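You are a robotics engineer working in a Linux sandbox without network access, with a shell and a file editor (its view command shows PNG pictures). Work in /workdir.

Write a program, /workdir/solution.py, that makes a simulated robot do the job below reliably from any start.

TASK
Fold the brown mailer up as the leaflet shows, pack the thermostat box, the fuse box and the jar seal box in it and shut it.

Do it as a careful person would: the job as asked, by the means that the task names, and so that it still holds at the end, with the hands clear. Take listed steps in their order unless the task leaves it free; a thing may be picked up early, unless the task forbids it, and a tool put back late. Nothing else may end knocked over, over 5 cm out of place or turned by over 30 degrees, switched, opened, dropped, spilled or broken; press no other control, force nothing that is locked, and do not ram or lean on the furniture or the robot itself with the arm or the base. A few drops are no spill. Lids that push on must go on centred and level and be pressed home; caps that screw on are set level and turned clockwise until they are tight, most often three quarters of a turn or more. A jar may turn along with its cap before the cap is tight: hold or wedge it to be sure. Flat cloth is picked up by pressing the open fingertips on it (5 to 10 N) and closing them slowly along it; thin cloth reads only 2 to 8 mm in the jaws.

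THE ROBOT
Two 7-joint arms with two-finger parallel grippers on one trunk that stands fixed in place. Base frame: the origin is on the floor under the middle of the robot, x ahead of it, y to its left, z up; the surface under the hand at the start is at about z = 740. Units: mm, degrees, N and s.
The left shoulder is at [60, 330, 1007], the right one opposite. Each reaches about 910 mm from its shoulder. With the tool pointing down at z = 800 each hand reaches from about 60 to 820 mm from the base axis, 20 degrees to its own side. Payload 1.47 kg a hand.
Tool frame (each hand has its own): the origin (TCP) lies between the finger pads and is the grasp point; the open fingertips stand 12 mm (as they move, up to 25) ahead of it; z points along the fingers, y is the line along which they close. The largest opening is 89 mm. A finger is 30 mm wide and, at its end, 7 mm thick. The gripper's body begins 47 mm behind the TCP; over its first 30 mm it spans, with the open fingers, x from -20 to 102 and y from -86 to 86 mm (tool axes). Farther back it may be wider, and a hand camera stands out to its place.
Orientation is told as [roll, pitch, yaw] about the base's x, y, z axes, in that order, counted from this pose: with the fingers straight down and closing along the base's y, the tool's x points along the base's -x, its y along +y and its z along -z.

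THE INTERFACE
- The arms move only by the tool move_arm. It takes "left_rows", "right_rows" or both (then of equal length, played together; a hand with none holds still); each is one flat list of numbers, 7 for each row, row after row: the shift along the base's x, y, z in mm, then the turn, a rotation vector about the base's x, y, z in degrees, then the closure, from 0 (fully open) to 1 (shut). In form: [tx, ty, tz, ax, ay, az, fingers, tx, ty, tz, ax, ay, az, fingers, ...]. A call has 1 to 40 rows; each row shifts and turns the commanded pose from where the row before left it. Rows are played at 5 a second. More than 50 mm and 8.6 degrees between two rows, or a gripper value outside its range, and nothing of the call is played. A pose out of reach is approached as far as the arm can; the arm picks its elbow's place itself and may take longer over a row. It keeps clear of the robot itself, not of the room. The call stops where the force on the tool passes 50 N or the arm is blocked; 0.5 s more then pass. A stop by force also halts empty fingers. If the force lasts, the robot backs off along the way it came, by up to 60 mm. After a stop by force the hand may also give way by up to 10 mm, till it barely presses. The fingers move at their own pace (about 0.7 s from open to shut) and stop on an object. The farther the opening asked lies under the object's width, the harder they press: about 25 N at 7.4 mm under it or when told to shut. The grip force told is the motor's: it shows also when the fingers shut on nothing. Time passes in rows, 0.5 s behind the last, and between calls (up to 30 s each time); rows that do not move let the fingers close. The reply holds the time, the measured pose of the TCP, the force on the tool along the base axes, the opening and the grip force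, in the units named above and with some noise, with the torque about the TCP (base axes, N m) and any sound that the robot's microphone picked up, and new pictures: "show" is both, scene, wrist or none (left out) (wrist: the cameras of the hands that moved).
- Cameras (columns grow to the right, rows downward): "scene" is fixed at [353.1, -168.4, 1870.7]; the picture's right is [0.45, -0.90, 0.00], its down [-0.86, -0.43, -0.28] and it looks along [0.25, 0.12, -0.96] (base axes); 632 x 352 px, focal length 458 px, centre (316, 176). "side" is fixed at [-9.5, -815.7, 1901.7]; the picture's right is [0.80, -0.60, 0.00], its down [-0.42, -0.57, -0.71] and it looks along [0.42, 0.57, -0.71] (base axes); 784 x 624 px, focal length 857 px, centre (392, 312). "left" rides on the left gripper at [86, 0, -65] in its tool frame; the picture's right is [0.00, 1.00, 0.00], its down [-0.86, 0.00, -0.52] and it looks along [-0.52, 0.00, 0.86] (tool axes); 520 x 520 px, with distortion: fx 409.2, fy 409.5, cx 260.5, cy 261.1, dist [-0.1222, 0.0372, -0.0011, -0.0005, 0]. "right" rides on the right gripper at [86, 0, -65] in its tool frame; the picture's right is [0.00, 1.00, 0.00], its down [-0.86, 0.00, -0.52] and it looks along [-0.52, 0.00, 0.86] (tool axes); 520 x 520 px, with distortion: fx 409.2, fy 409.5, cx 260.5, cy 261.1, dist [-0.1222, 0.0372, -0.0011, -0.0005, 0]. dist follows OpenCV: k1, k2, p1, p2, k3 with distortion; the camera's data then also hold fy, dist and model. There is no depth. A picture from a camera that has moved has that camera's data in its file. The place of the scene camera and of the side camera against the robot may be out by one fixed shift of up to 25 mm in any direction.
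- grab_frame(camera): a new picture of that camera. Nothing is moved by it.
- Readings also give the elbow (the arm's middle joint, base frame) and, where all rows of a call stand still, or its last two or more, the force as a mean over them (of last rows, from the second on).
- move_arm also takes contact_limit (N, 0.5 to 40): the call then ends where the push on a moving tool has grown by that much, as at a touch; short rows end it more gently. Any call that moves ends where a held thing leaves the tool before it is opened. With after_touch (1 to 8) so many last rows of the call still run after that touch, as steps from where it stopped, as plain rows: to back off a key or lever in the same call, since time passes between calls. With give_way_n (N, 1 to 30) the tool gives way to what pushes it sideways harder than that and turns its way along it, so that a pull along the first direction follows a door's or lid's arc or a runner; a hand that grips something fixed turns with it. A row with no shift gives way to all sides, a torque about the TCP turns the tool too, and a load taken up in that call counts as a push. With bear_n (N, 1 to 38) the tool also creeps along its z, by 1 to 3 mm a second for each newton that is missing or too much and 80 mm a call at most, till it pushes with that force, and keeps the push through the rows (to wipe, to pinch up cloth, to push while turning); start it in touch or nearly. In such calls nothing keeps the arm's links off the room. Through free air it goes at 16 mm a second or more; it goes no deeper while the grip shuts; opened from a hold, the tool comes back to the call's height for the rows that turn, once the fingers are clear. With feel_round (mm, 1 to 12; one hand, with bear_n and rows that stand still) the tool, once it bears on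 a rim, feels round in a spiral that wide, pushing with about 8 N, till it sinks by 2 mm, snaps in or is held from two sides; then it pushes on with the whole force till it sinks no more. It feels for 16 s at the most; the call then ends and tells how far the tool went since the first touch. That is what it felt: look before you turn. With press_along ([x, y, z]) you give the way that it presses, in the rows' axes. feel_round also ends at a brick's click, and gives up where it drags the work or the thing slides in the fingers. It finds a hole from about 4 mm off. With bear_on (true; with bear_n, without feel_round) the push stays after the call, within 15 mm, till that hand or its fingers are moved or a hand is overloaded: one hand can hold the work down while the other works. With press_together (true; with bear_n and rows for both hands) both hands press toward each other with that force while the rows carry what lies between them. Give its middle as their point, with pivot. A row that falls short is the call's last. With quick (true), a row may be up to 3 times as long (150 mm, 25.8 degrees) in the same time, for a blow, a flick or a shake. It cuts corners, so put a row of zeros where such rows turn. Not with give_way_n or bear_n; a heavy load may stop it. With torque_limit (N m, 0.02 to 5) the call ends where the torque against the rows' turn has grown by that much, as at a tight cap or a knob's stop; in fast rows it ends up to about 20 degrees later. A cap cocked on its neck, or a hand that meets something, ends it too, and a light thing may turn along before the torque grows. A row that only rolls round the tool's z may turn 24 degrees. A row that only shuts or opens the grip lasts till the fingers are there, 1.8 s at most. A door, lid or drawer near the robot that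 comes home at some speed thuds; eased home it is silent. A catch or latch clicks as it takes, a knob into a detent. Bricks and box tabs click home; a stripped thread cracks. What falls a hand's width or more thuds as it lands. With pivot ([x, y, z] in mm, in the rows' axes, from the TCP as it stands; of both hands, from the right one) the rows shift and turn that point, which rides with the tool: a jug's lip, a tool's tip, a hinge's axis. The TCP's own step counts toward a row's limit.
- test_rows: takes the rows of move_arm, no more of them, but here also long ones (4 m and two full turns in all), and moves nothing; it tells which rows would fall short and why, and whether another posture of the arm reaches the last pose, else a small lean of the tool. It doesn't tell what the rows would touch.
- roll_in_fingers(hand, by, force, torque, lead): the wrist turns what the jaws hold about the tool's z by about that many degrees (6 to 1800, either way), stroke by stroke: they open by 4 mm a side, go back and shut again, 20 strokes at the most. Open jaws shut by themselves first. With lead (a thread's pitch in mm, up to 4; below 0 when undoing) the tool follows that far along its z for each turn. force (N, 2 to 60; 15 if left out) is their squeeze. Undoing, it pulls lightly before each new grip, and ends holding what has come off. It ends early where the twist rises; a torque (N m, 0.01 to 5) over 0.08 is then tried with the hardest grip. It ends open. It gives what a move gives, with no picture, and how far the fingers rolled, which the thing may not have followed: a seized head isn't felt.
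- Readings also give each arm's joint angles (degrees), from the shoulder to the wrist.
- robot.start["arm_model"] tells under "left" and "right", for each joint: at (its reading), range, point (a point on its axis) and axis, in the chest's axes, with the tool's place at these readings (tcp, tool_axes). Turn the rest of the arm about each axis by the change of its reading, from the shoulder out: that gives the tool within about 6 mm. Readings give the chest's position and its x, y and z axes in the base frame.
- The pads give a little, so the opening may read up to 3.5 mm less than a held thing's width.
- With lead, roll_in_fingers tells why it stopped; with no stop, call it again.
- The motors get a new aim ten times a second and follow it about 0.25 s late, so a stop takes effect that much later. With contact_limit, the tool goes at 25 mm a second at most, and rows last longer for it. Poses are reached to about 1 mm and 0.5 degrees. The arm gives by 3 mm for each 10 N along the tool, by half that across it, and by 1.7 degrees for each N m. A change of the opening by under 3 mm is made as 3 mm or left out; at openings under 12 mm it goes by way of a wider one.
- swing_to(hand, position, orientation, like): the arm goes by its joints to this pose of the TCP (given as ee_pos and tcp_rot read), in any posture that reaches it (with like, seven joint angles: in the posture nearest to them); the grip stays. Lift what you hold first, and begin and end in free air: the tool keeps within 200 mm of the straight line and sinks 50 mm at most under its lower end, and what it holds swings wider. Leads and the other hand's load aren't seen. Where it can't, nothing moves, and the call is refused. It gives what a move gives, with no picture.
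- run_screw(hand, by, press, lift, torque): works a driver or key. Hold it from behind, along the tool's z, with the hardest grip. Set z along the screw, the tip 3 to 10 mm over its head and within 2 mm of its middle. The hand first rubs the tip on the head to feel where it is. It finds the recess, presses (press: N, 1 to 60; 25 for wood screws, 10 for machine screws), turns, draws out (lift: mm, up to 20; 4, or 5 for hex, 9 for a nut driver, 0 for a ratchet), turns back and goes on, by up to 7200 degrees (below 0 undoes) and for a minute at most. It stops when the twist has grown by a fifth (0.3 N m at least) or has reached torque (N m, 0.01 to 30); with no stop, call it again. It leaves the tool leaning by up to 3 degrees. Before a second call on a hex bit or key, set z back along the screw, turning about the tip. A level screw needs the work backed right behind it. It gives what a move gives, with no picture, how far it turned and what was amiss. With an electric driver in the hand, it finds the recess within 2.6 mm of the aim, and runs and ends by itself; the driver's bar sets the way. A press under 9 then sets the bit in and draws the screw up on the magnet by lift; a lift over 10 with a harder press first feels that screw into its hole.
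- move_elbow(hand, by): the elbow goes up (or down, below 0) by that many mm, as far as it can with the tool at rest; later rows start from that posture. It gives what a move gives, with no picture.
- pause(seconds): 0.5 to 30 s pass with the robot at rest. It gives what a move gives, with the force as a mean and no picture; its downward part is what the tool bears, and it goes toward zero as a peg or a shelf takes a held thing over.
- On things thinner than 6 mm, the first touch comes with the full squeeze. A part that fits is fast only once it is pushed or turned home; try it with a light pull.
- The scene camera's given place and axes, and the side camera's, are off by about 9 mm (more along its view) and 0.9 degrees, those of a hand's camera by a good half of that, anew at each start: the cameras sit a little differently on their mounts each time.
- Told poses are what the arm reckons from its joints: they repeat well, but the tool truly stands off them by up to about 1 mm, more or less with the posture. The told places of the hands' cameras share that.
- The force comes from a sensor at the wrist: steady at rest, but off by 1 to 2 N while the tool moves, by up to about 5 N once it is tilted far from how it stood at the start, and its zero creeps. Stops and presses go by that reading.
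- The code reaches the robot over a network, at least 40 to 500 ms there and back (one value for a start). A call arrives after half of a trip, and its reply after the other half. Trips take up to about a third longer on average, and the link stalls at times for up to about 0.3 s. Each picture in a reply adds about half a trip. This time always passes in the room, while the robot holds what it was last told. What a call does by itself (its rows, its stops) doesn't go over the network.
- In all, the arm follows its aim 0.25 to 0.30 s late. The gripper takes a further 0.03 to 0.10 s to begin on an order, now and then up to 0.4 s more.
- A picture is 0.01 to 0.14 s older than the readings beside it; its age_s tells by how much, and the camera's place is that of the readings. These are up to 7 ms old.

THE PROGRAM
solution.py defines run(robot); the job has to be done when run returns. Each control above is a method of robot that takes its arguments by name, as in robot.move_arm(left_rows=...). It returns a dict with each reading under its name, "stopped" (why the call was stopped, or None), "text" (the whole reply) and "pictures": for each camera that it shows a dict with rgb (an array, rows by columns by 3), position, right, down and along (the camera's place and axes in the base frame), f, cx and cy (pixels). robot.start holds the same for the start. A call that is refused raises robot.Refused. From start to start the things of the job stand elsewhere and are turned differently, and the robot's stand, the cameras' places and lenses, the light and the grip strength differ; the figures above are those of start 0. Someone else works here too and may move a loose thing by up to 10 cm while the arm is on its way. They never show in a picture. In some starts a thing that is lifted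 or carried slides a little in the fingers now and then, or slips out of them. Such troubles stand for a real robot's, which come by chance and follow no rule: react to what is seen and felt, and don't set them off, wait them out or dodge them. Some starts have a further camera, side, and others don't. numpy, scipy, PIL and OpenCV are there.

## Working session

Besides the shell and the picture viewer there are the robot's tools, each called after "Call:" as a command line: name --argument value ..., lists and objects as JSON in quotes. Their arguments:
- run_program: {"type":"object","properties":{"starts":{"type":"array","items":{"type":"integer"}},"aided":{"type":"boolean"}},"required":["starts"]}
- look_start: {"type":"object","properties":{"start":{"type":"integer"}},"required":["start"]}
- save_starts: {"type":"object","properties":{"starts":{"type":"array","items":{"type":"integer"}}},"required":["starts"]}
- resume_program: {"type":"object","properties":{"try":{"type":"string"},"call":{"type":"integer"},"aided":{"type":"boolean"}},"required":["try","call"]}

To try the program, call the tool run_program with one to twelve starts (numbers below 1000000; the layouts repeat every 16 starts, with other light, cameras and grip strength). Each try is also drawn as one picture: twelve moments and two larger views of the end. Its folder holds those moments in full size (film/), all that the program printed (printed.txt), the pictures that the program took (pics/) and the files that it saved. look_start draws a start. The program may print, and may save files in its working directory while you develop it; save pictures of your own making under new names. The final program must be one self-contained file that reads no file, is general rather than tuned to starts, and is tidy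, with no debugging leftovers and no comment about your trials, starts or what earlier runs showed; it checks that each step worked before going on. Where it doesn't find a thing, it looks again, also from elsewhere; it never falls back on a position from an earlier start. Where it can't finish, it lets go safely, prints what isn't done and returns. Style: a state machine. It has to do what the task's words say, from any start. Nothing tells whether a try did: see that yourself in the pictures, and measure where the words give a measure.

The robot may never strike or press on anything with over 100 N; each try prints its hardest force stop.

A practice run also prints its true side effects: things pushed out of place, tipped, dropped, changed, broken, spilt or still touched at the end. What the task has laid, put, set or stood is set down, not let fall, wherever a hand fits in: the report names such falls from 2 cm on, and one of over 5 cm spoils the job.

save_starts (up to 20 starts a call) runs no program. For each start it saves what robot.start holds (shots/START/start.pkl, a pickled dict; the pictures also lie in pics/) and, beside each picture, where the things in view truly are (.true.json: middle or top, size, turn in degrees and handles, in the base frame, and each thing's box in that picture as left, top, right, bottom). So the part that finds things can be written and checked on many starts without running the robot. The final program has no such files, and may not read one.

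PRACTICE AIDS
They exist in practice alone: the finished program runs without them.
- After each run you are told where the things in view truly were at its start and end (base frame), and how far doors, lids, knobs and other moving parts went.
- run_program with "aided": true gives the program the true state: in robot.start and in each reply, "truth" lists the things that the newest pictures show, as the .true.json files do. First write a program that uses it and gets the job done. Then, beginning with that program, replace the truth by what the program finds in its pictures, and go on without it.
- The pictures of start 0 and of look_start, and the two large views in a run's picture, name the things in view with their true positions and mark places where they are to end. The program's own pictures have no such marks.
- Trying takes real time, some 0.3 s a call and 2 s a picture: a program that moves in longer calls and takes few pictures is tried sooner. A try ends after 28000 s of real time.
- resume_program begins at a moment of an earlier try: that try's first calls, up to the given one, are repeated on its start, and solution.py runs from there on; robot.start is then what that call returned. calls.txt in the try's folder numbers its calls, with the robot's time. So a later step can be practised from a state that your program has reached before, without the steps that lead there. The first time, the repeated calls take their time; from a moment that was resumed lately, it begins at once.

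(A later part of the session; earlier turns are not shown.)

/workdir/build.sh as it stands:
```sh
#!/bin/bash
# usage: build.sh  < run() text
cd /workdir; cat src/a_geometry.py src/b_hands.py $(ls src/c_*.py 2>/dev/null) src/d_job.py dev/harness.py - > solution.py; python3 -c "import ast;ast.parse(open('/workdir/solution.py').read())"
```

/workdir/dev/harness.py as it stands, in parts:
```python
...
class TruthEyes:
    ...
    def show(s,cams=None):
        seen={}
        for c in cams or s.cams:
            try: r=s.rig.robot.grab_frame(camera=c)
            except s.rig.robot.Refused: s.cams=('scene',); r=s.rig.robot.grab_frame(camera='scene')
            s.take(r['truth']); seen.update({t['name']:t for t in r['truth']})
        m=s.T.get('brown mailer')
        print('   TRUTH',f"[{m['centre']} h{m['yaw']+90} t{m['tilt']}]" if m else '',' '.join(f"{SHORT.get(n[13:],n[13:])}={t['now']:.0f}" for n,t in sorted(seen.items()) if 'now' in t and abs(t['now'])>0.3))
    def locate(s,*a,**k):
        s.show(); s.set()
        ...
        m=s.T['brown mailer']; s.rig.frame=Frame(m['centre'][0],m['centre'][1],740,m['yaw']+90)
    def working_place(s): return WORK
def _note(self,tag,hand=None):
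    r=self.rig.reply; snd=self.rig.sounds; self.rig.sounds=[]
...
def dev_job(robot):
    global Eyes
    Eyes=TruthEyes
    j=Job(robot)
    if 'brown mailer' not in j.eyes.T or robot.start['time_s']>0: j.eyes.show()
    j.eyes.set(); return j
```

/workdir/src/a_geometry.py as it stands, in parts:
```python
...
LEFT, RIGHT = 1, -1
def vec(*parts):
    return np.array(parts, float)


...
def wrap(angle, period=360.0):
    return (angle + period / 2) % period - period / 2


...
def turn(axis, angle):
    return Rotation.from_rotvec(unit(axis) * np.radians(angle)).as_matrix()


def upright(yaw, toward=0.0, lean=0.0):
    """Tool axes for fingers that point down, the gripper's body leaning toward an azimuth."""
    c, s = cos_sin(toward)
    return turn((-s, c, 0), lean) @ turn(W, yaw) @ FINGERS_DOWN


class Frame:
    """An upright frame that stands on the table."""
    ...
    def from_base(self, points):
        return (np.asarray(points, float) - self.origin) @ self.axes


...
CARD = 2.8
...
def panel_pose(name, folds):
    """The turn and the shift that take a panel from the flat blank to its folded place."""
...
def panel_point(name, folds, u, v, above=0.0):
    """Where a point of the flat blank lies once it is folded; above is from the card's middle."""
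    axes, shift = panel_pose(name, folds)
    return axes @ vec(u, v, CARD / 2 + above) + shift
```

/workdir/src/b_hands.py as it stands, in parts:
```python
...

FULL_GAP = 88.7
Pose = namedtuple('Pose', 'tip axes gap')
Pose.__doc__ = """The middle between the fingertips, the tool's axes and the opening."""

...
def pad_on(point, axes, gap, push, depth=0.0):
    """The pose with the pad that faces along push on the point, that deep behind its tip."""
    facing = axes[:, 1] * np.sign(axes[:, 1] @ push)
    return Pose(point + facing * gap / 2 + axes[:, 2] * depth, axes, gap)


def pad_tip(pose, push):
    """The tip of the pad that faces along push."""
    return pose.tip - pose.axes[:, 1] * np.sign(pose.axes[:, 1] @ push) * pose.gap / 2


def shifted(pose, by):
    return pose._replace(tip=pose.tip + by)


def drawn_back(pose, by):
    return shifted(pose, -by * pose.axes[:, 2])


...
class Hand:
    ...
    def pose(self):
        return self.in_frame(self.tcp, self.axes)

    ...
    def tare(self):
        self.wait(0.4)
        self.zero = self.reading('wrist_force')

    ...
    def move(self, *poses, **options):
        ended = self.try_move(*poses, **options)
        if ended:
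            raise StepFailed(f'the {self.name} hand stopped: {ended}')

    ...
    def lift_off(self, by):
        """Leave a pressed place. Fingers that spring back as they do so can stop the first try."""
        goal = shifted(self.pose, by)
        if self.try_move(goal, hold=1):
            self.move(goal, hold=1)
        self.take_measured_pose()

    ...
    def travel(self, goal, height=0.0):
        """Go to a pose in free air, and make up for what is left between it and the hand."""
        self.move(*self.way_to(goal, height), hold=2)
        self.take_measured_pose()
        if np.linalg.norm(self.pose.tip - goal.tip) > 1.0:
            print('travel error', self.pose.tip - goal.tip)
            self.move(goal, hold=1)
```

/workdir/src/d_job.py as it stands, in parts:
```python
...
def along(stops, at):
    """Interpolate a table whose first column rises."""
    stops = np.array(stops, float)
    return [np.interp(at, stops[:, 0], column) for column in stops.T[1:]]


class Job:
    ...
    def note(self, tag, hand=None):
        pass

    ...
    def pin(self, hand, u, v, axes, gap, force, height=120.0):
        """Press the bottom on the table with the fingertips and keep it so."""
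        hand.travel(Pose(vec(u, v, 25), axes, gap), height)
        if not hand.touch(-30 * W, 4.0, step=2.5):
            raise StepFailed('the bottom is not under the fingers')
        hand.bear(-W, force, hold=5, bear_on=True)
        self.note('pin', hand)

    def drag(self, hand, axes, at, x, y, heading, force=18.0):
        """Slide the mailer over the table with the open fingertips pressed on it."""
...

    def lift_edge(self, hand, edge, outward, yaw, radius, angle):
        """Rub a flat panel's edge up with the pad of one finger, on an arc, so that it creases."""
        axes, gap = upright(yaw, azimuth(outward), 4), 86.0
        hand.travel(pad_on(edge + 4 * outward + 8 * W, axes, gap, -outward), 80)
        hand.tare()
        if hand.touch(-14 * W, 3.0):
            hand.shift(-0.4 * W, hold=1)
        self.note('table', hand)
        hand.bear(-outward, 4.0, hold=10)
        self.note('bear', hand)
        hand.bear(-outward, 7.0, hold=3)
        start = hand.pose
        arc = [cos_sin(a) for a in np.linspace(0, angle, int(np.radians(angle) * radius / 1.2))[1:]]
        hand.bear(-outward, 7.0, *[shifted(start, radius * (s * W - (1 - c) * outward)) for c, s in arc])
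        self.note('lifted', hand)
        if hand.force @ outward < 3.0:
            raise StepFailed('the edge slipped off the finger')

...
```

Call:
resume_program --try "015_start0" --call 12 --aided true

```text
start 0: the program ran to its end; ended at 78 s after 25 calls; force stops 0; side effects: parcel is still touched; picture: runs/024_start0/film.png
truly, at the start (base frame, mm): brown mailer middle [551.0, 137.0, 741.0], turned -112.0 degrees; thermostat box middle [724.0, -325.0, 758.0], turned -130.0 degrees; brown mailer inside top [555.0, 135.0, 743.0], turned -112.0 degrees; fuse box middle [663.0, -273.0, 758.0], turned -130.0 degrees; jar seal box middle [602.0, -222.0, 758.0], turned -130.0 degrees; brown mailer front wall middle [480.0, 166.0, 741.0], turned to 0.0 degrees (shut 90.0, open 0.0); brown mailer right front ear middle [438.0, 63.0, 741.0], turned to -0.0 degrees (shut 90.0, open 0.0); brown mailer left front ear middle [523.0, 268.0, 741.0], turned to -0.0 degrees (shut 90.0, open 0.0); brown mailer right outer wall middle [505.0, 23.0, 741.0], turned to -0.0 degrees (shut 90.0, open 0.0); brown mailer right wall top middle [493.0, -7.0, 741.0], turned to -0.0 degrees (shut 90.0, open 0.0); brown mailer left outer wall middle [598.0, 250.0, 741.0], turned to -0.0 degrees (shut 90.0, open 0.0); brown mailer back wall middle [624.0, 107.0, 741.0], turned to -0.0 degrees (shut 90.0, open 0.0); brown mailer right inner wall middle [481.0, -36.0, 741.0], turned to -0.0 degrees (shut 90.0, open 0.0); brown mailer left wall top middle [610.0, 280.0, 741.0], turned to -0.0 degrees (shut 90.0, open 0.0); brown mailer right back ear middle [580.0, 5.0, 741.0], turned to 0.0 degrees (shut 90.0, open 0.0); brown mailer left back ear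 middle [664.0, 210.0, 741.0], turned to 0.0 degrees (shut 90.0, open 0.0)
truly, at the end (base frame, mm): brown mailer middle [564.0, 200.0, 741.0], turned -77.0 degrees; thermostat box middle [724.0, -325.0, 758.0], turned -130.0 degrees; brown mailer inside top [568.0, 201.0, 743.0], turned -77.0 degrees; fuse box middle [663.0, -273.0, 758.0], turned -130.0 degrees; jar seal box middle [602.0, -222.0, 758.0], turned -130.0 degrees; brown mailer left lid wing middle [692.0, 335.0, 743.0], turned to 2.8 degrees (shut 90.0, open 0.0); brown mailer front wall middle [489.0, 183.0, 742.0], turned to 0.0 degrees (shut 90.0, open 0.0); brown mailer back wall middle [641.0, 218.0, 741.0], turned to -0.0 degrees (shut 90.0, open 0.0); brown mailer left back ear middle [614.0, 326.0, 742.0], turned to 0.0 degrees (shut 90.0, open 0.0); brown mailer right outer wall middle [592.0, 81.0, 742.0], turned to 0.1 degrees (shut 90.0, open 0.0); brown mailer left outer wall middle [537.0, 319.0, 742.0], turned to 0.0 degrees (shut 90.0, open 0.0); brown mailer right front ear middle [515.0, 75.0, 742.0], turned to 0.0 degrees (shut 90.0, open 0.0); brown mailer right back ear middle [664.0, 109.0, 742.0], turned to 0.0 degrees (shut 90.0, open 0.0); brown mailer left front ear middle [465.0, 291.0, 742.0], turned to 0.0 degrees (shut 90.0, open 0.0); brown mailer lid middle [715.0, 235.0, 742.0], turned to 0.2 degrees (shut 90.0, open 0.0); brown mailer right wall top middle [599.0, 49.0, 742.0], turned to 0.0 degrees (shut 90.0, open 0.0)
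truly, parts that move: brown mailer front wall turns from 90 (shut) to 0 (open) degrees: 0 at the start, 0 to 0 on the way, 0 at the end; brown mailer right front ear turns from 90 (shut) to 0 (open) degrees: -0 at the start, -0 to -0 on the way, 0 at the end; brown mailer left front ear turns from 90 (shut) to 0 (open) degrees: -0 at the start, -0 to -0 on the way, 0 at the end; brown mailer right outer wall turns from 90 (shut) to 0 (open) degrees: -0 at the start, -0 to 0.1 on the way, 0.1 at the end; brown mailer right wall top turns from 90 (shut) to 0 (open) degrees: -0 at the start, -0 to -0 on the way, 0 at the end; brown mailer left outer wall turns from 90 (shut) to 0 (open) degrees: -0 at the start, -0 to -0 on the way, 0 at the end; brown mailer back wall turns from 90 (shut) to 0 (open) degrees: -0 at the start, -0 to 0.3 on the way, -0 at the end; brown mailer right inner wall turns from 90 (shut) to 0 (open) degrees: -0 at the start, -0 to -0 on the way, -0 at the end
   TRUTH [[563.0, 200.0, 741.0] h14.0 t0] 
const bear [130.1   0.2] [4.4 1.8]
   6 [129.1   5. ] [ 4.3 -0.1]
   12 [128.4  10.4] [ 4.  -0.7]
   18 [127.   14.5] [ 4.7 -0.6]
   24 [117.9  21.1] [-0.4  0. ]
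   TRUTH [[564.0, 200.0, 741.0] h13.0 t0] wL=2
   TRUTH [[564.0, 200.0, 741.0] h13.0 t0] wL=2
flush bear [129.    0.2] [3.9 3.4]
   6 [128.6   4. ] [4.2 0.6]
   12 [127.7   8.6] [3.5 0.1]
   18 [123.4  14.5] [1.  0.2]
   24 [110.5  19.8] [ 0.3 -0.1]
   TRUTH [[564.0, 200.0, 741.0] h13.0 t0] wL=3
   TRUTH [[564.0, 200.0, 741.0] h13.0 t0] wL=3
```

```bash
cd /workdir
python3 - <<'EOF'
p='src/d_job.py'; s=open(p).read()
a=s.index('    def lift_edge(')
s=s[:a]+'''    def carry(self, hand, x, y, heading):
        """Slide the mailer over the table by a wall that the hand holds."""
        frame, start = self.rig.frame, hand.pose
        spin, goal = wrap(heading - frame.heading), frame.from_base(vec(x, y, frame.origin[2]))
        count = int(np.ceil(max(np.linalg.norm(goal) / 12, abs(spin) / 3, 1)))
        hand.move(*[shifted(turned(start, W, k * spin), k * goal)
                    for k in np.linspace(0, 1, count + 1)[1:]], hold=1)
        self.rig.frame = Frame(x, y, frame.origin[2], heading)

    # ------------------------------------------------------------------ the steps

    def place_blank(self):
        x, y, heading = self.eyes.edge_place()
        self.drag(self.left, upright(180), (15, 145), x, y, heading)
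        self.eyes.locate()

    def take_front_wall(self):
        left, right = self.left, self.right
        self.pin(left, 20, 35, upright(180), FULL_GAP, 12.0, 60)
        axes, folds = upright(90, 180, 45), {'front': 45}
        right.travel(pad_on(vec(-122, -35, 30), axes, 50.0, U), 120)
        under = panel_point('front', folds, -77, -35, -CARD / 2)
        way = [vec(-122, -35, -12), vec(-99, -35, -12), vec(-95, -35, 6), under]
        right.move(*[pad_on(point, axes, 50.0, U) for point in way], step=5)
        self.note('under', right)
        right.move(pad_on(under, axes, 14.0, U),
                   Pose(panel_point('front', folds, -77, -35), axes, 0.0), step=4, hold=3)
        self.note('pinched', right)
        left.lift_off(60 * W)
        left.travel(Pose(vec(100, 200, 100), upright(180), 60.0))
        self.eyes.show()
        self.carry(right, *self.eyes.working_place())
        self.eyes.locate()

    def fold_back_wall(self):
        left, right = self.left, self.right
        wing = ('wing', LEFT)

        def grip(wall, lid, flap):
            folds = {'back': wall, 'lid': lid, wing: flap}
            axes = panel_pose(wing, folds)[0] @ upright(180, 90, 90)
            return Pose(panel_point(wing, folds, 163, 108), axes, 0.0)

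        pinch, level = grip(0, 0, 40), right.pose
        left.travel(pad_on(vec(163, 148, 25), pinch.axes, 50.0, -V))
        right.move(turned(level, U, 6.5, vec(0, -93, 0)), step=3, hold=1)
        self.note('rolled', right)
        self.eyes.show()
        left.move(*[pad_on(point, pinch.axes, 50.0, -V) for point in (vec(163, 145, 9), vec(163, 114, 9))], step=6)
        right.move(level, step=3)
        under = panel_point(wing, {wing: 40}, 163, 108, -CARD / 2)
        left.move(pad_on(under, pinch.axes, 50.0, -V), pad_on(under, pinch.axes, 14.0, -V), pinch, step=4, hold=3)
        self.note('pinched', left)
        self.eyes.show()
        arc = [(0, 0, 40), (30, -4, 30), (60, -8, 18), (90, -12, 5), (115, -15, -5), (160, -25, -18)]

        def swing(first, last):
            left.move(*[grip(wall, *along(arc, wall))
                        for wall in np.linspace(first, last, int(abs(last - first) / 4) + 2)[1:]], hold=2)
            self.note(f'wall {last}', left)
            self.note('    ', right)
            self.eyes.show()

        swing(0, 30)
        swing(30, 70)
        swing(70, 120)
        right.move(right.pose._replace(gap=30.0), hold=1)
        right.move(drawn_back(right.pose, 45), shifted(drawn_back(right.pose, 45), vec(0, -150, 30)))
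        self.eyes.show()
        swing(120, 140)
        swing(140, 158)
        swing(158, 98)
        left.move(left.pose._replace(gap=40.0), hold=2)
        left.move(drawn_back(left.pose, 50))
        self.eyes.locate()
'''
open(p,'w').write(s)
p='src/b_hands.py'; s=open(p).read()
s=s.replace('''def drawn_back(''','''def turned(pose, axis, angle, about=(0.0, 0.0, 0.0)):
    spin = turn(axis, angle)
    return Pose(spin @ (pose.tip - about) + about, spin @ pose.axes, pose.gap)


def drawn_back(''')
open(p,'w').write(s)
p='dev/harness.py'; s=open(p).read()
s=s.replace("    def working_place(s): return WORK","    def working_place(s): return WORK\n    def edge_place(s): return EDGE")
open(p,'w').write(s)
EOF
./build.sh <<'EOF'
EDGE=(515,200,12); WORK=(560,210,20)
def run(robot):
    j=dev_job(robot); j.place_blank(); j.take_front_wall(); j.fold_back_wall()
EOF
```

```text
(no output)
```

Call:
run_program --starts '[0]' --aided true

```text
start 0: the program ran to its end; ended at 93 s after 45 calls; force stops 0; side effects: none; picture: runs/025_start0/film.png
truly, at the start (base frame, mm): brown mailer middle [551.0, 137.0, 741.0], turned -112.0 degrees; thermostat box middle [724.0, -325.0, 758.0], turned -130.0 degrees; brown mailer inside top [555.0, 135.0, 743.0], turned -112.0 degrees; fuse box middle [663.0, -273.0, 758.0], turned -130.0 degrees; jar seal box middle [602.0, -222.0, 758.0], turned -130.0 degrees; brown mailer front wall middle [480.0, 166.0, 741.0], turned to 0.0 degrees (shut 90.0, open 0.0); brown mailer right front ear middle [438.0, 63.0, 741.0], turned to -0.0 degrees (shut 90.0, open 0.0); brown mailer left front ear middle [523.0, 268.0, 741.0], turned to -0.0 degrees (shut 90.0, open 0.0); brown mailer right outer wall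 middle [505.0, 23.0, 741.0], turned to -0.0 degrees (shut 90.0, open 0.0); brown mailer right wall top middle [493.0, -7.0, 741.0], turned to -0.0 degrees (shut 90.0, open 0.0); brown mailer left outer wall middle [598.0, 250.0, 741.0], turned to -0.0 degrees (shut 90.0, open 0.0); brown mailer back wall middle [624.0, 107.0, 741.0], turned to -0.0 degrees (shut 90.0, open 0.0); brown mailer right inner wall middle [481.0, -36.0, 741.0], turned to -0.0 degrees (shut 90.0, open 0.0); brown mailer left wall top middle [610.0, 280.0, 741.0], turned to -0.0 degrees (shut 90.0, open 0.0); brown mailer right back ear middle [580.0, 5.0, 741.0], turned to 0.0 degrees (shut 90.0, open 0.0); brown mailer left back ear middle [664.0, 210.0, 741.0], turned to 0.0 degrees (shut 90.0, open 0.0)
truly, at the end (base frame, mm): brown mailer middle [556.0, 204.0, 741.0], turned -69.0 degrees; thermostat box middle [724.0, -325.0, 758.0], turned -130.0 degrees; brown mailer inside top [559.0, 205.0, 743.0], turned -69.0 degrees; fuse box middle [663.0, -273.0, 758.0], turned -130.0 degrees; jar seal box middle [602.0, -222.0, 758.0], turned -130.0 degrees; brown mailer left lid wing middle [587.0, 325.0, 844.0], turned to 2.6 degrees (shut 90.0, open 0.0); brown mailer left back ear middle [569.0, 327.0, 768.0], turned to -1.2 degrees (shut 90.0, open 0.0); brown mailer right front ear middle [526.0, 74.0, 754.0], turned to 0.4 degrees (shut 90.0, open 0.0); brown mailer left inner wall middle [490.0, 378.0, 743.0], turned to 0.0 degrees (shut 90.0, open 0.0); brown mailer left wall top middle [501.0, 349.0, 742.0], turned to 0.0 degrees (shut 90.0, open 0.0); brown mailer left outer wall middle [513.0, 318.0, 742.0], turned to 0.8 degrees (shut 90.0, open 0.0); brown mailer right inner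 wall middle [621.0, 29.0, 742.0], turned to -0.0 degrees (shut 90.0, open 0.0); brown mailer right wall top middle [610.0, 59.0, 742.0], turned to 0.8 degrees (shut 90.0, open 0.0); brown mailer right outer wall middle [598.0, 89.0, 742.0], turned to 0.0 degrees (shut 90.0, open 0.0); brown mailer left front ear middle [448.0, 282.0, 754.0], turned to 0.0 degrees (shut 90.0, open 0.0); brown mailer lid middle [624.0, 229.0, 844.0], turned to 0.0 degrees (shut 90.0, open 0.0)
truly, parts that move: brown mailer front wall turns from 90 (shut) to 0 (open) degrees: 0 at the start, 0 to 50.1 on the way, 29.2 at the end; brown mailer right front ear turns from 90 (shut) to 0 (open) degrees: -0 at the start, -0 to 0.7 on the way, 0.4 at the end; brown mailer left front ear turns from 90 (shut) to 0 (open) degrees: -0 at the start, -0 to -0 on the way, 0 at the end; brown mailer right outer wall turns from 90 (shut) to 0 (open) degrees: -0 at the start, -0 to 5.6 on the way, 0 at the end; brown mailer right wall top turns from 90 (shut) to 0 (open) degrees: -0 at the start, -0 to 1 on the way, 0.8 at the end; brown mailer left outer wall turns from 90 (shut) to 0 (open) degrees: -0 at the start, -0 to 1.4 on the way, 0.8 at the end; brown mailer back wall turns from 90 (shut) to 0 (open) degrees: -0 at the start, -0 to 111.6 on the way, 77 at the end; brown mailer right inner wall turns from 90 (shut) to 0 (open) degrees: -0 at the start, -0 to -0 on the way, -0 at the end
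travel error [1.  0.2 0.1]
dragged t=16 l tip [-117.2  175.3    0.1] F [ 5.8 -0.1 16.8] gap 91.2 
   TRUTH [[520.0, 192.0, 742.0] h8.0 t0] 
pin t=25 l tip [21.1 34.4  3.2] F [-3.5  0.7 12.1] gap 89.3 
travel error [-1.  -0.3 -0.3]
under t=38 r tip [-52.3 -34.6  37.1] F [-3.6 -0.2 -2.8] gap 50.5 
pinched t=41 r tip [-65.7 -34.2  24.1] F [2.1 0.9 2.6] gap 4.2 
   TRUTH [[529.0, 192.0, 742.0] h10.0 t1] F=42 RO=0
   TRUTH [[570.0, 209.0, 742.0] h21.0 t0] F=43 RO=0
rolled t=53 r tip [-75.7 -32.8  31.6] F [-0.5  0.3  4.7] gap 3.4 
   TRUTH [[570.0, 209.0, 753.0] h21.0 t6] F=42 eRF=1 RO=5 RT=1
pinched t=61 l tip [162.4 100.8  18.9] F [-1.1 -3.1  0.7] gap 3.0 
   TRUTH [[570.0, 209.0, 742.0] h21.0 t0] B=1 F=42 wL=39 LID=-1 eRF=0 RO=1 RT=1
wall 30 t=64 l tip [144.8 105.1  68.2] F [ 4.3 -1.2  0.2] gap 2.7 
     t=64 r tip [-76.8 -29.2  23.9] F [-2.3 -0.4  4.7] gap 3.4 
   TRUTH [[568.0, 209.0, 748.0] h21.0 t8] B=10 F=50 wL=30 LID=8 eRF=0 RO=2 RT=1
wall 70 t=68 l tip [ 93.4 108.7 110.7] F [ 6.7 -1.8  1.8] gap 3.0 
     t=68 r tip [-77.7 -29.4  24.6] F [-5.4 -1.6  6.5] gap 3.0 
   TRUTH [[567.0, 209.0, 745.0] h22.0 t4] F=48 wL=14 LO=1 LID=1 eRF=0 RO=1
wall 120 t=73 l tip [ 11.3 108.1 109. ] F [ 6.3 -2.1  3.3] gap 3.0 
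     t=73 r tip [-77.6 -29.2  24.7] F [-5.5 -0.9  6.9] gap 3.0 
   TRUTH [[567.0, 209.0, 741.0] h22.0 t0] B=112 F=44 wL=-6 LO=1 LID=-6 eRF=0 RO=1
   TRUTH [[557.0, 205.0, 742.0] h20.0 t0] wL=-4 LO=0 LID=-2 eRF=0 RT=1
wall 140 t=81 l tip [-20.  105.4  95.9] F [ 0.4 -1.8  9.9] gap 3.0 
     t=81 r tip [-108.2 -177.9   83.5] F [-0.1  0.4  0.1] gap 30.4 
   TRUTH [[557.0, 202.0, 741.0] h17.0 t0] wL=-8 LID=-8 eRF=0 wR=1 RT=1
wall 158 t=84 l tip [-38.9 105.7  79.4] F [-2.3  2.6 21.1] gap 4.2 
     t=84 r tip [-108.9 -177.7   82.9] F [-0.2  0.2 -0.2] gap 30.4 
   TRUTH [[558.0, 202.0, 741.0] h17.0 t0] eLB=-10 wL=-12 LID=-7 eRF=0 wR=1 RT=1
wall 98 t=89 l tip [ 44.5 107.4 115. ] F [ 1.9 -2.4  1. ] gap 2.7 
     t=89 r tip [-108.5 -177.8   82.6] F [-0.2 -0.  -0.2] gap 30.4 
   TRUTH [[556.0, 203.0, 744.0] h20.0 t2] eLB=-1 wL=3 LO=1 eRF=0 RT=1
   TRUTH [[556.0, 204.0, 741.0] h21.0 t0] eLB=-1 wL=3 LO=1 eRF=0 RT=1
```

```bash
cd /workdir
python3 - <<'EOF'
p='src/d_job.py'; s=open(p).read()
a=s.index('    def take_front_wall(');b=s.index('    def fold_back_wall(')
s=s[:a]+'''    def fold_front_wall(self):
        left, right = self.left, self.right
        self.pin(left, 22, 35, upright(180, 90, 30), 0.0, 22.0, 60)
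        axes = upright(90, 180, 40)

        def push(angle):
            if angle < 50:
                return back_on(panel_point('front', {'front': angle}, -107.7, -25, -CARD / 2), axes, U, 9)
            reach = np.interp(angle, [50, 90], [49.7, 46.0])
            return back_on(panel_point('front', {'front': angle}, -49 - reach, -25, -CARD / 2), axes, U)

        below = shifted(push(0), -10 * W)
        right.travel(shifted(below, vec(-25, 0, 50)), 120)
        right.move(shifted(below, -25 * U), below, step=8)
        right.tare()
        right.move(*[push(a) for a in np.arange(0, 91, 5.0)], hold=1)
        self.note('90', right)
        self.eyes.show()
        right.move(*[push(a) for a in np.arange(95, 151, 5.0)], hold=2)
        self.note('150', right)
        self.eyes.show()
        right.move(*[push(a) for a in np.arange(140, 59, -10.0)])
        right.move(shifted(right.pose, vec(-15, 0, 60)))
        self.eyes.show()
        self.hold_front_wall(right, 80)
        left.lift_off(70 * W)
        left.travel(Pose(vec(100, 200, 100), upright(180), 50.0))
        self.eyes.show()
        self.carry(right, *self.eyes.working_place())
        self.eyes.locate()

    def hold_front_wall(self, hand, angle, final=92):
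        side = LEFT if hand is self.left else RIGHT

        def grip(fold, gap):
            axes = turn(W, -side * 22) @ upright(180 + 90 * side, 180, 90)
            return Pose(panel_point('front', {'front': fold}, -79, side * 30),
                        panel_pose('front', {'front': fold})[0] @ axes, gap)

        hand.travel(drawn_back(grip(angle, 46.0), 55))
        hand.move(grip(angle, 46.0), step=12)
        hand.move(grip(angle, 0.0), step=4, hold=3)
        self.note('holds', hand)
        hand.move(*[grip(a, 0.0) for a in np.linspace(angle, final, 4)[1:]], hold=1)
        self.note('holds', hand)

'''+s[b:]
s=s.replace('''        swing(0, 30)
        swing(30, 70)
        swing(70, 120)
        right.move(right.pose._replace(gap=30.0), hold=1)
        right.move(drawn_back(right.pose, 45), shifted(drawn_back(right.pose, 45), vec(0, -150, 30)))
        self.eyes.show()
        swing(120, 140)
        swing(140, 158)
        swing(158, 98)''','''        swing(0, 50)
        swing(50, 112)
        right.move(right.pose._replace(gap=36.0), hold=1)
        right.move(drawn_back(right.pose, 45), shifted(drawn_back(right.pose, 45), vec(-90, -130, 10)))
        self.eyes.show()
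        swing(112, 135)
        swing(135, 155)
        swing(155, 90)''')
s=s.replace("(90, -12, 5), (115, -15, -5), (160, -25, -18)]","(90, -15, 5), (115, -22, 0), (160, -30, -10)]")
open(p,'w').write(s)
p='src/b_hands.py'; s=open(p).read()
s=s.replace('''def pad_tip(''','''def back_on(point, axes, push, depth=0.0):
    """The pose of the shut fingers with the back of one on the point, that deep behind its tip."""
    facing = axes[:, 1] * np.sign(axes[:, 1] @ push)
    return Pose(point - facing * FINGER_END + axes[:, 2] * depth, axes, 0.0)


def pad_tip(''').replace("FULL_GAP = 88.7\n","FULL_GAP = 88.7\nFINGER_END = 6.5\n")
open(p,'w').write(s)
EOF
./build.sh <<'EOF'
EDGE=(515,200,12); WORK=(560,210,20)
def run(robot):
    j=dev_job(robot); j.fold_front_wall(); j.fold_back_wall()
EOF
head -8 runs/025_start0/calls.txt
```

```text
1 6.0 s move_arm
2 7.2 s move_arm
3 9.7 s move_arm
4 11.5 s move_arm
5 15.5 s move_arm
6 16.6 s move_arm
7 17.9 s move_arm
8 18.1 s grab_frame
```

Call:
resume_program --try "025_start0" --call 8 --aided true

```text
start 0: the program ran to its end; ended at 111 s after 47 calls; force stops 0; side effects: none; picture: runs/026_start0/film.png
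truly, at the start (base frame, mm): brown mailer middle [551.0, 137.0, 741.0], turned -112.0 degrees; thermostat box middle [724.0, -325.0, 758.0], turned -130.0 degrees; brown mailer inside top [555.0, 135.0, 743.0], turned -112.0 degrees; fuse box middle [663.0, -273.0, 758.0], turned -130.0 degrees; jar seal box middle [602.0, -222.0, 758.0], turned -130.0 degrees; brown mailer front wall middle [480.0, 166.0, 741.0], turned to 0.0 degrees (shut 90.0, open 0.0); brown mailer right front ear middle [438.0, 63.0, 741.0], turned to -0.0 degrees (shut 90.0, open 0.0); brown mailer left front ear middle [523.0, 268.0, 741.0], turned to -0.0 degrees (shut 90.0, open 0.0); brown mailer right outer wall middle [505.0, 23.0, 741.0], turned to -0.0 degrees (shut 90.0, open 0.0); brown mailer right wall top middle [493.0, -7.0, 741.0], turned to -0.0 degrees (shut 90.0, open 0.0); brown mailer left outer wall middle [598.0, 250.0, 741.0], turned to -0.0 degrees (shut 90.0, open 0.0); brown mailer back wall middle [624.0, 107.0, 741.0], turned to -0.0 degrees (shut 90.0, open 0.0); brown mailer right inner wall middle [481.0, -36.0, 741.0], turned to -0.0 degrees (shut 90.0, open 0.0); brown mailer left wall top middle [610.0, 280.0, 741.0], turned to -0.0 degrees (shut 90.0, open 0.0); brown mailer right back ear middle [580.0, 5.0, 741.0], turned to 0.0 degrees (shut 90.0, open 0.0); brown mailer left back ear middle [664.0, 210.0, 741.0], turned to 0.0 degrees (shut 90.0, open 0.0)
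truly, at the end (base frame, mm): brown mailer middle [543.0, 213.0, 741.0], turned -67.0 degrees; thermostat box middle [724.0, -325.0, 758.0], turned -130.0 degrees; brown mailer inside top [547.0, 215.0, 743.0], turned -67.0 degrees; fuse box middle [663.0, -273.0, 758.0], turned -130.0 degrees; jar seal box middle [602.0, -222.0, 758.0], turned -130.0 degrees; brown mailer left lid wing middle [579.0, 340.0, 842.0], turned to 3.0 degrees (shut 90.0, open 0.0); brown mailer left back ear middle [554.0, 338.0, 767.0], turned to -1.2 degrees (shut 90.0, open 0.0); brown mailer right front ear middle [533.0, 88.0, 768.0], turned to -1.0 degrees (shut 90.0, open 0.0); brown mailer left wall top middle [484.0, 356.0, 742.0], turned to -0.0 degrees (shut 90.0, open 0.0); brown mailer left inner wall middle [471.0, 385.0, 742.0], turned to 0.0 degrees (shut 90.0, open 0.0); brown mailer left outer wall middle [496.0, 326.0, 742.0], turned to 0.1 degrees (shut 90.0, open 0.0); brown mailer right inner wall middle [615.0, 41.0, 743.0], turned to -0.0 degrees (shut 90.0, open 0.0); brown mailer lid middle [620.0, 245.0, 841.0], turned to 0.8 degrees (shut 90.0, open 0.0); brown mailer right wall top middle [603.0, 70.0, 742.0], turned to 1.1 degrees (shut 90.0, open 0.0); brown mailer left front ear middle [447.0, 294.0, 768.0], turned to -1.0 degrees (shut 90.0, open 0.0); brown mailer tuck flap middle [641.0, 254.0, 910.0], turned to 0.0 degrees (shut 90.0, open 0.0)
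truly, parts that move: brown mailer front wall turns from 90 (shut) to 0 (open) degrees: 0 at the start, 0 to 137.9 on the way, 72.8 at the end; brown mailer right front ear turns from 90 (shut) to 0 (open) degrees: -0 at the start, -6.3 to -0 on the way, -1 at the end; brown mailer left front ear turns from 90 (shut) to 0 (open) degrees: -0 at the start, -6.4 to -0 on the way, -1 at the end; brown mailer right outer wall turns from 90 (shut) to 0 (open) degrees: -0 at the start, -0 to 3.2 on the way, 0.8 at the end; brown mailer right wall top turns from 90 (shut) to 0 (open) degrees: -0 at the start, -0 to 2 on the way, 1.1 at the end; brown mailer left outer wall turns from 90 (shut) to 0 (open) degrees: -0 at the start, -0 to 1.1 on the way, 0.1 at the end; brown mailer back wall turns from 90 (shut) to 0 (open) degrees: -0 at the start, -0 to 111.9 on the way, 70.7 at the end; brown mailer right inner wall turns from 90 (shut) to 0 (open) degrees: -0 at the start, -0 to -0 on the way, -0 at the end
   TRUTH [[520.0, 192.0, 742.0] h8.0 t0] 
pin t=26 l tip [23.6 35.   3.3] F [-7.8  1.7 23.5] gap 0.0 
90 t=42 r tip [-55.7 -22.8  46.1] F [-3.9 -0.5  1.9] gap 0.0 
   TRUTH [[526.0, 192.0, 741.0] h9.0 t0] F=82
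150 t=46 r tip [-14.2 -22.4  29.1] F [-4.2 -1.3  6.8] gap 0.0 
   TRUTH [[526.0, 192.0, 741.0] h9.0 t0] F=138 eLF=-6 eRF=-6
   TRUTH [[526.0, 192.0, 741.0] h9.0 t0] F=73 eLF=-1 eRF=-1
travel error [ 0.5  1.4 -0.2]
holds t=60 r tip [-51.9 -30.4  31.7] F [ 4.7  2.3 -0.1] gap 3.0 
holds t=62 r tip [-45.8 -30.4  32.4] F [ 3.9  3.2 -0.1] gap 3.0 
   TRUTH [[521.0, 191.0, 742.0] h8.0 t0] F=92 eLF=-1 eRF=-1
   TRUTH [[561.0, 207.0, 741.0] h20.0 t0] F=92 eLF=-1 eRF=-1
rolled t=74 r tip [-47.9 -31.   39.9] F [0.1 1.  2.5] gap 2.7 
   TRUTH [[562.0, 208.0, 752.0] h20.0 t5] F=92 eLF=-1 eRB=2 eRF=-1 RO=3 RT=2
pinched t=82 l tip [162.1  98.7  18.5] F [-1.3 -4.5  0.5] gap 2.7 
   TRUTH [[560.0, 212.0, 744.0] h21.0 t3] F=94 eLF=-1 wL=40 LID=-3 eRB=1 eRF=-1 RO=1 RT=1
wall 50 t=86 l tip [125.5 106.   96. ] F [ 7.7 -3.9  3.8] gap 3.0 
     t=86 r tip [-50.7 -24.6  32.2] F [-3.7  2.   4.2] gap 3.4 
   TRUTH [[554.0, 211.0, 754.0] h23.0 t15] B=14 F=108 eLF=-1 wL=21 LID=16 eRB=1 eRF=-1 RO=1 RT=1
wall 112 t=91 l tip [ 29.8 105.8 115.3] F [ 6.6 -7.4  6.1] gap 3.0 
     t=91 r tip [-51.  -24.2  33. ] F [-4.3  2.9  5.3] gap 4.6 
   TRUTH [[553.0, 213.0, 742.0] h24.0 t0] B=96 F=93 eLF=-1 wL=-3 LO=1 LID=-4 eRB=1 eRF=-1 wR=1 RO=1
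   TRUTH [[544.0, 211.0, 743.0] h24.0 t1] B=88 eLF=-1 wL=-2 LO=1 LID=3 eRF=-1
wall 135 t=99 l tip [ -9.1 104.5 102. ] F [ 0.6 -5.2 12.6] gap 3.0 
     t=99 r tip [-136.7 -174.1   83. ] F [0.1 0.1 0. ] gap 36.1 
   TRUTH [[542.0, 211.0, 742.0] h22.0 t0] B=112 F=73 eLF=-1 wL=-6 LO=1 LID=-2 eRF=-1
wall 155 t=102 l tip [-33.8 105.2  80.7] F [-1.2 -1.4 15.1] gap 3.0 
     t=102 r tip [-136.8 -174.6   83. ] F [ 0.1 -0.   0.1] gap 36.1 
   TRUTH [[547.0, 214.0, 741.0] h20.0 t0] F=73 eLB=-4 eLF=-1 wL=-8 LID=-11 eRF=-1 wR=1
wall 90 t=107 l tip [ 61.8 107.1 114.5] F [ 1.8 -2.5  0.8] gap 2.7 
     t=107 r tip [-136.6 -174.5   82.9] F [ 0.1 -0.1  0.1] gap 36.1 
   TRUTH [[545.0, 215.0, 747.0] h22.0 t3] B=72 eLB=-1 eLF=-1 wL=3 LID=1 eRF=-1
   TRUTH [[543.0, 213.0, 741.0] h23.0 t0] eLB=-1 eLF=-1 wL=3 LID=1 eRF=-1 RT=1
```

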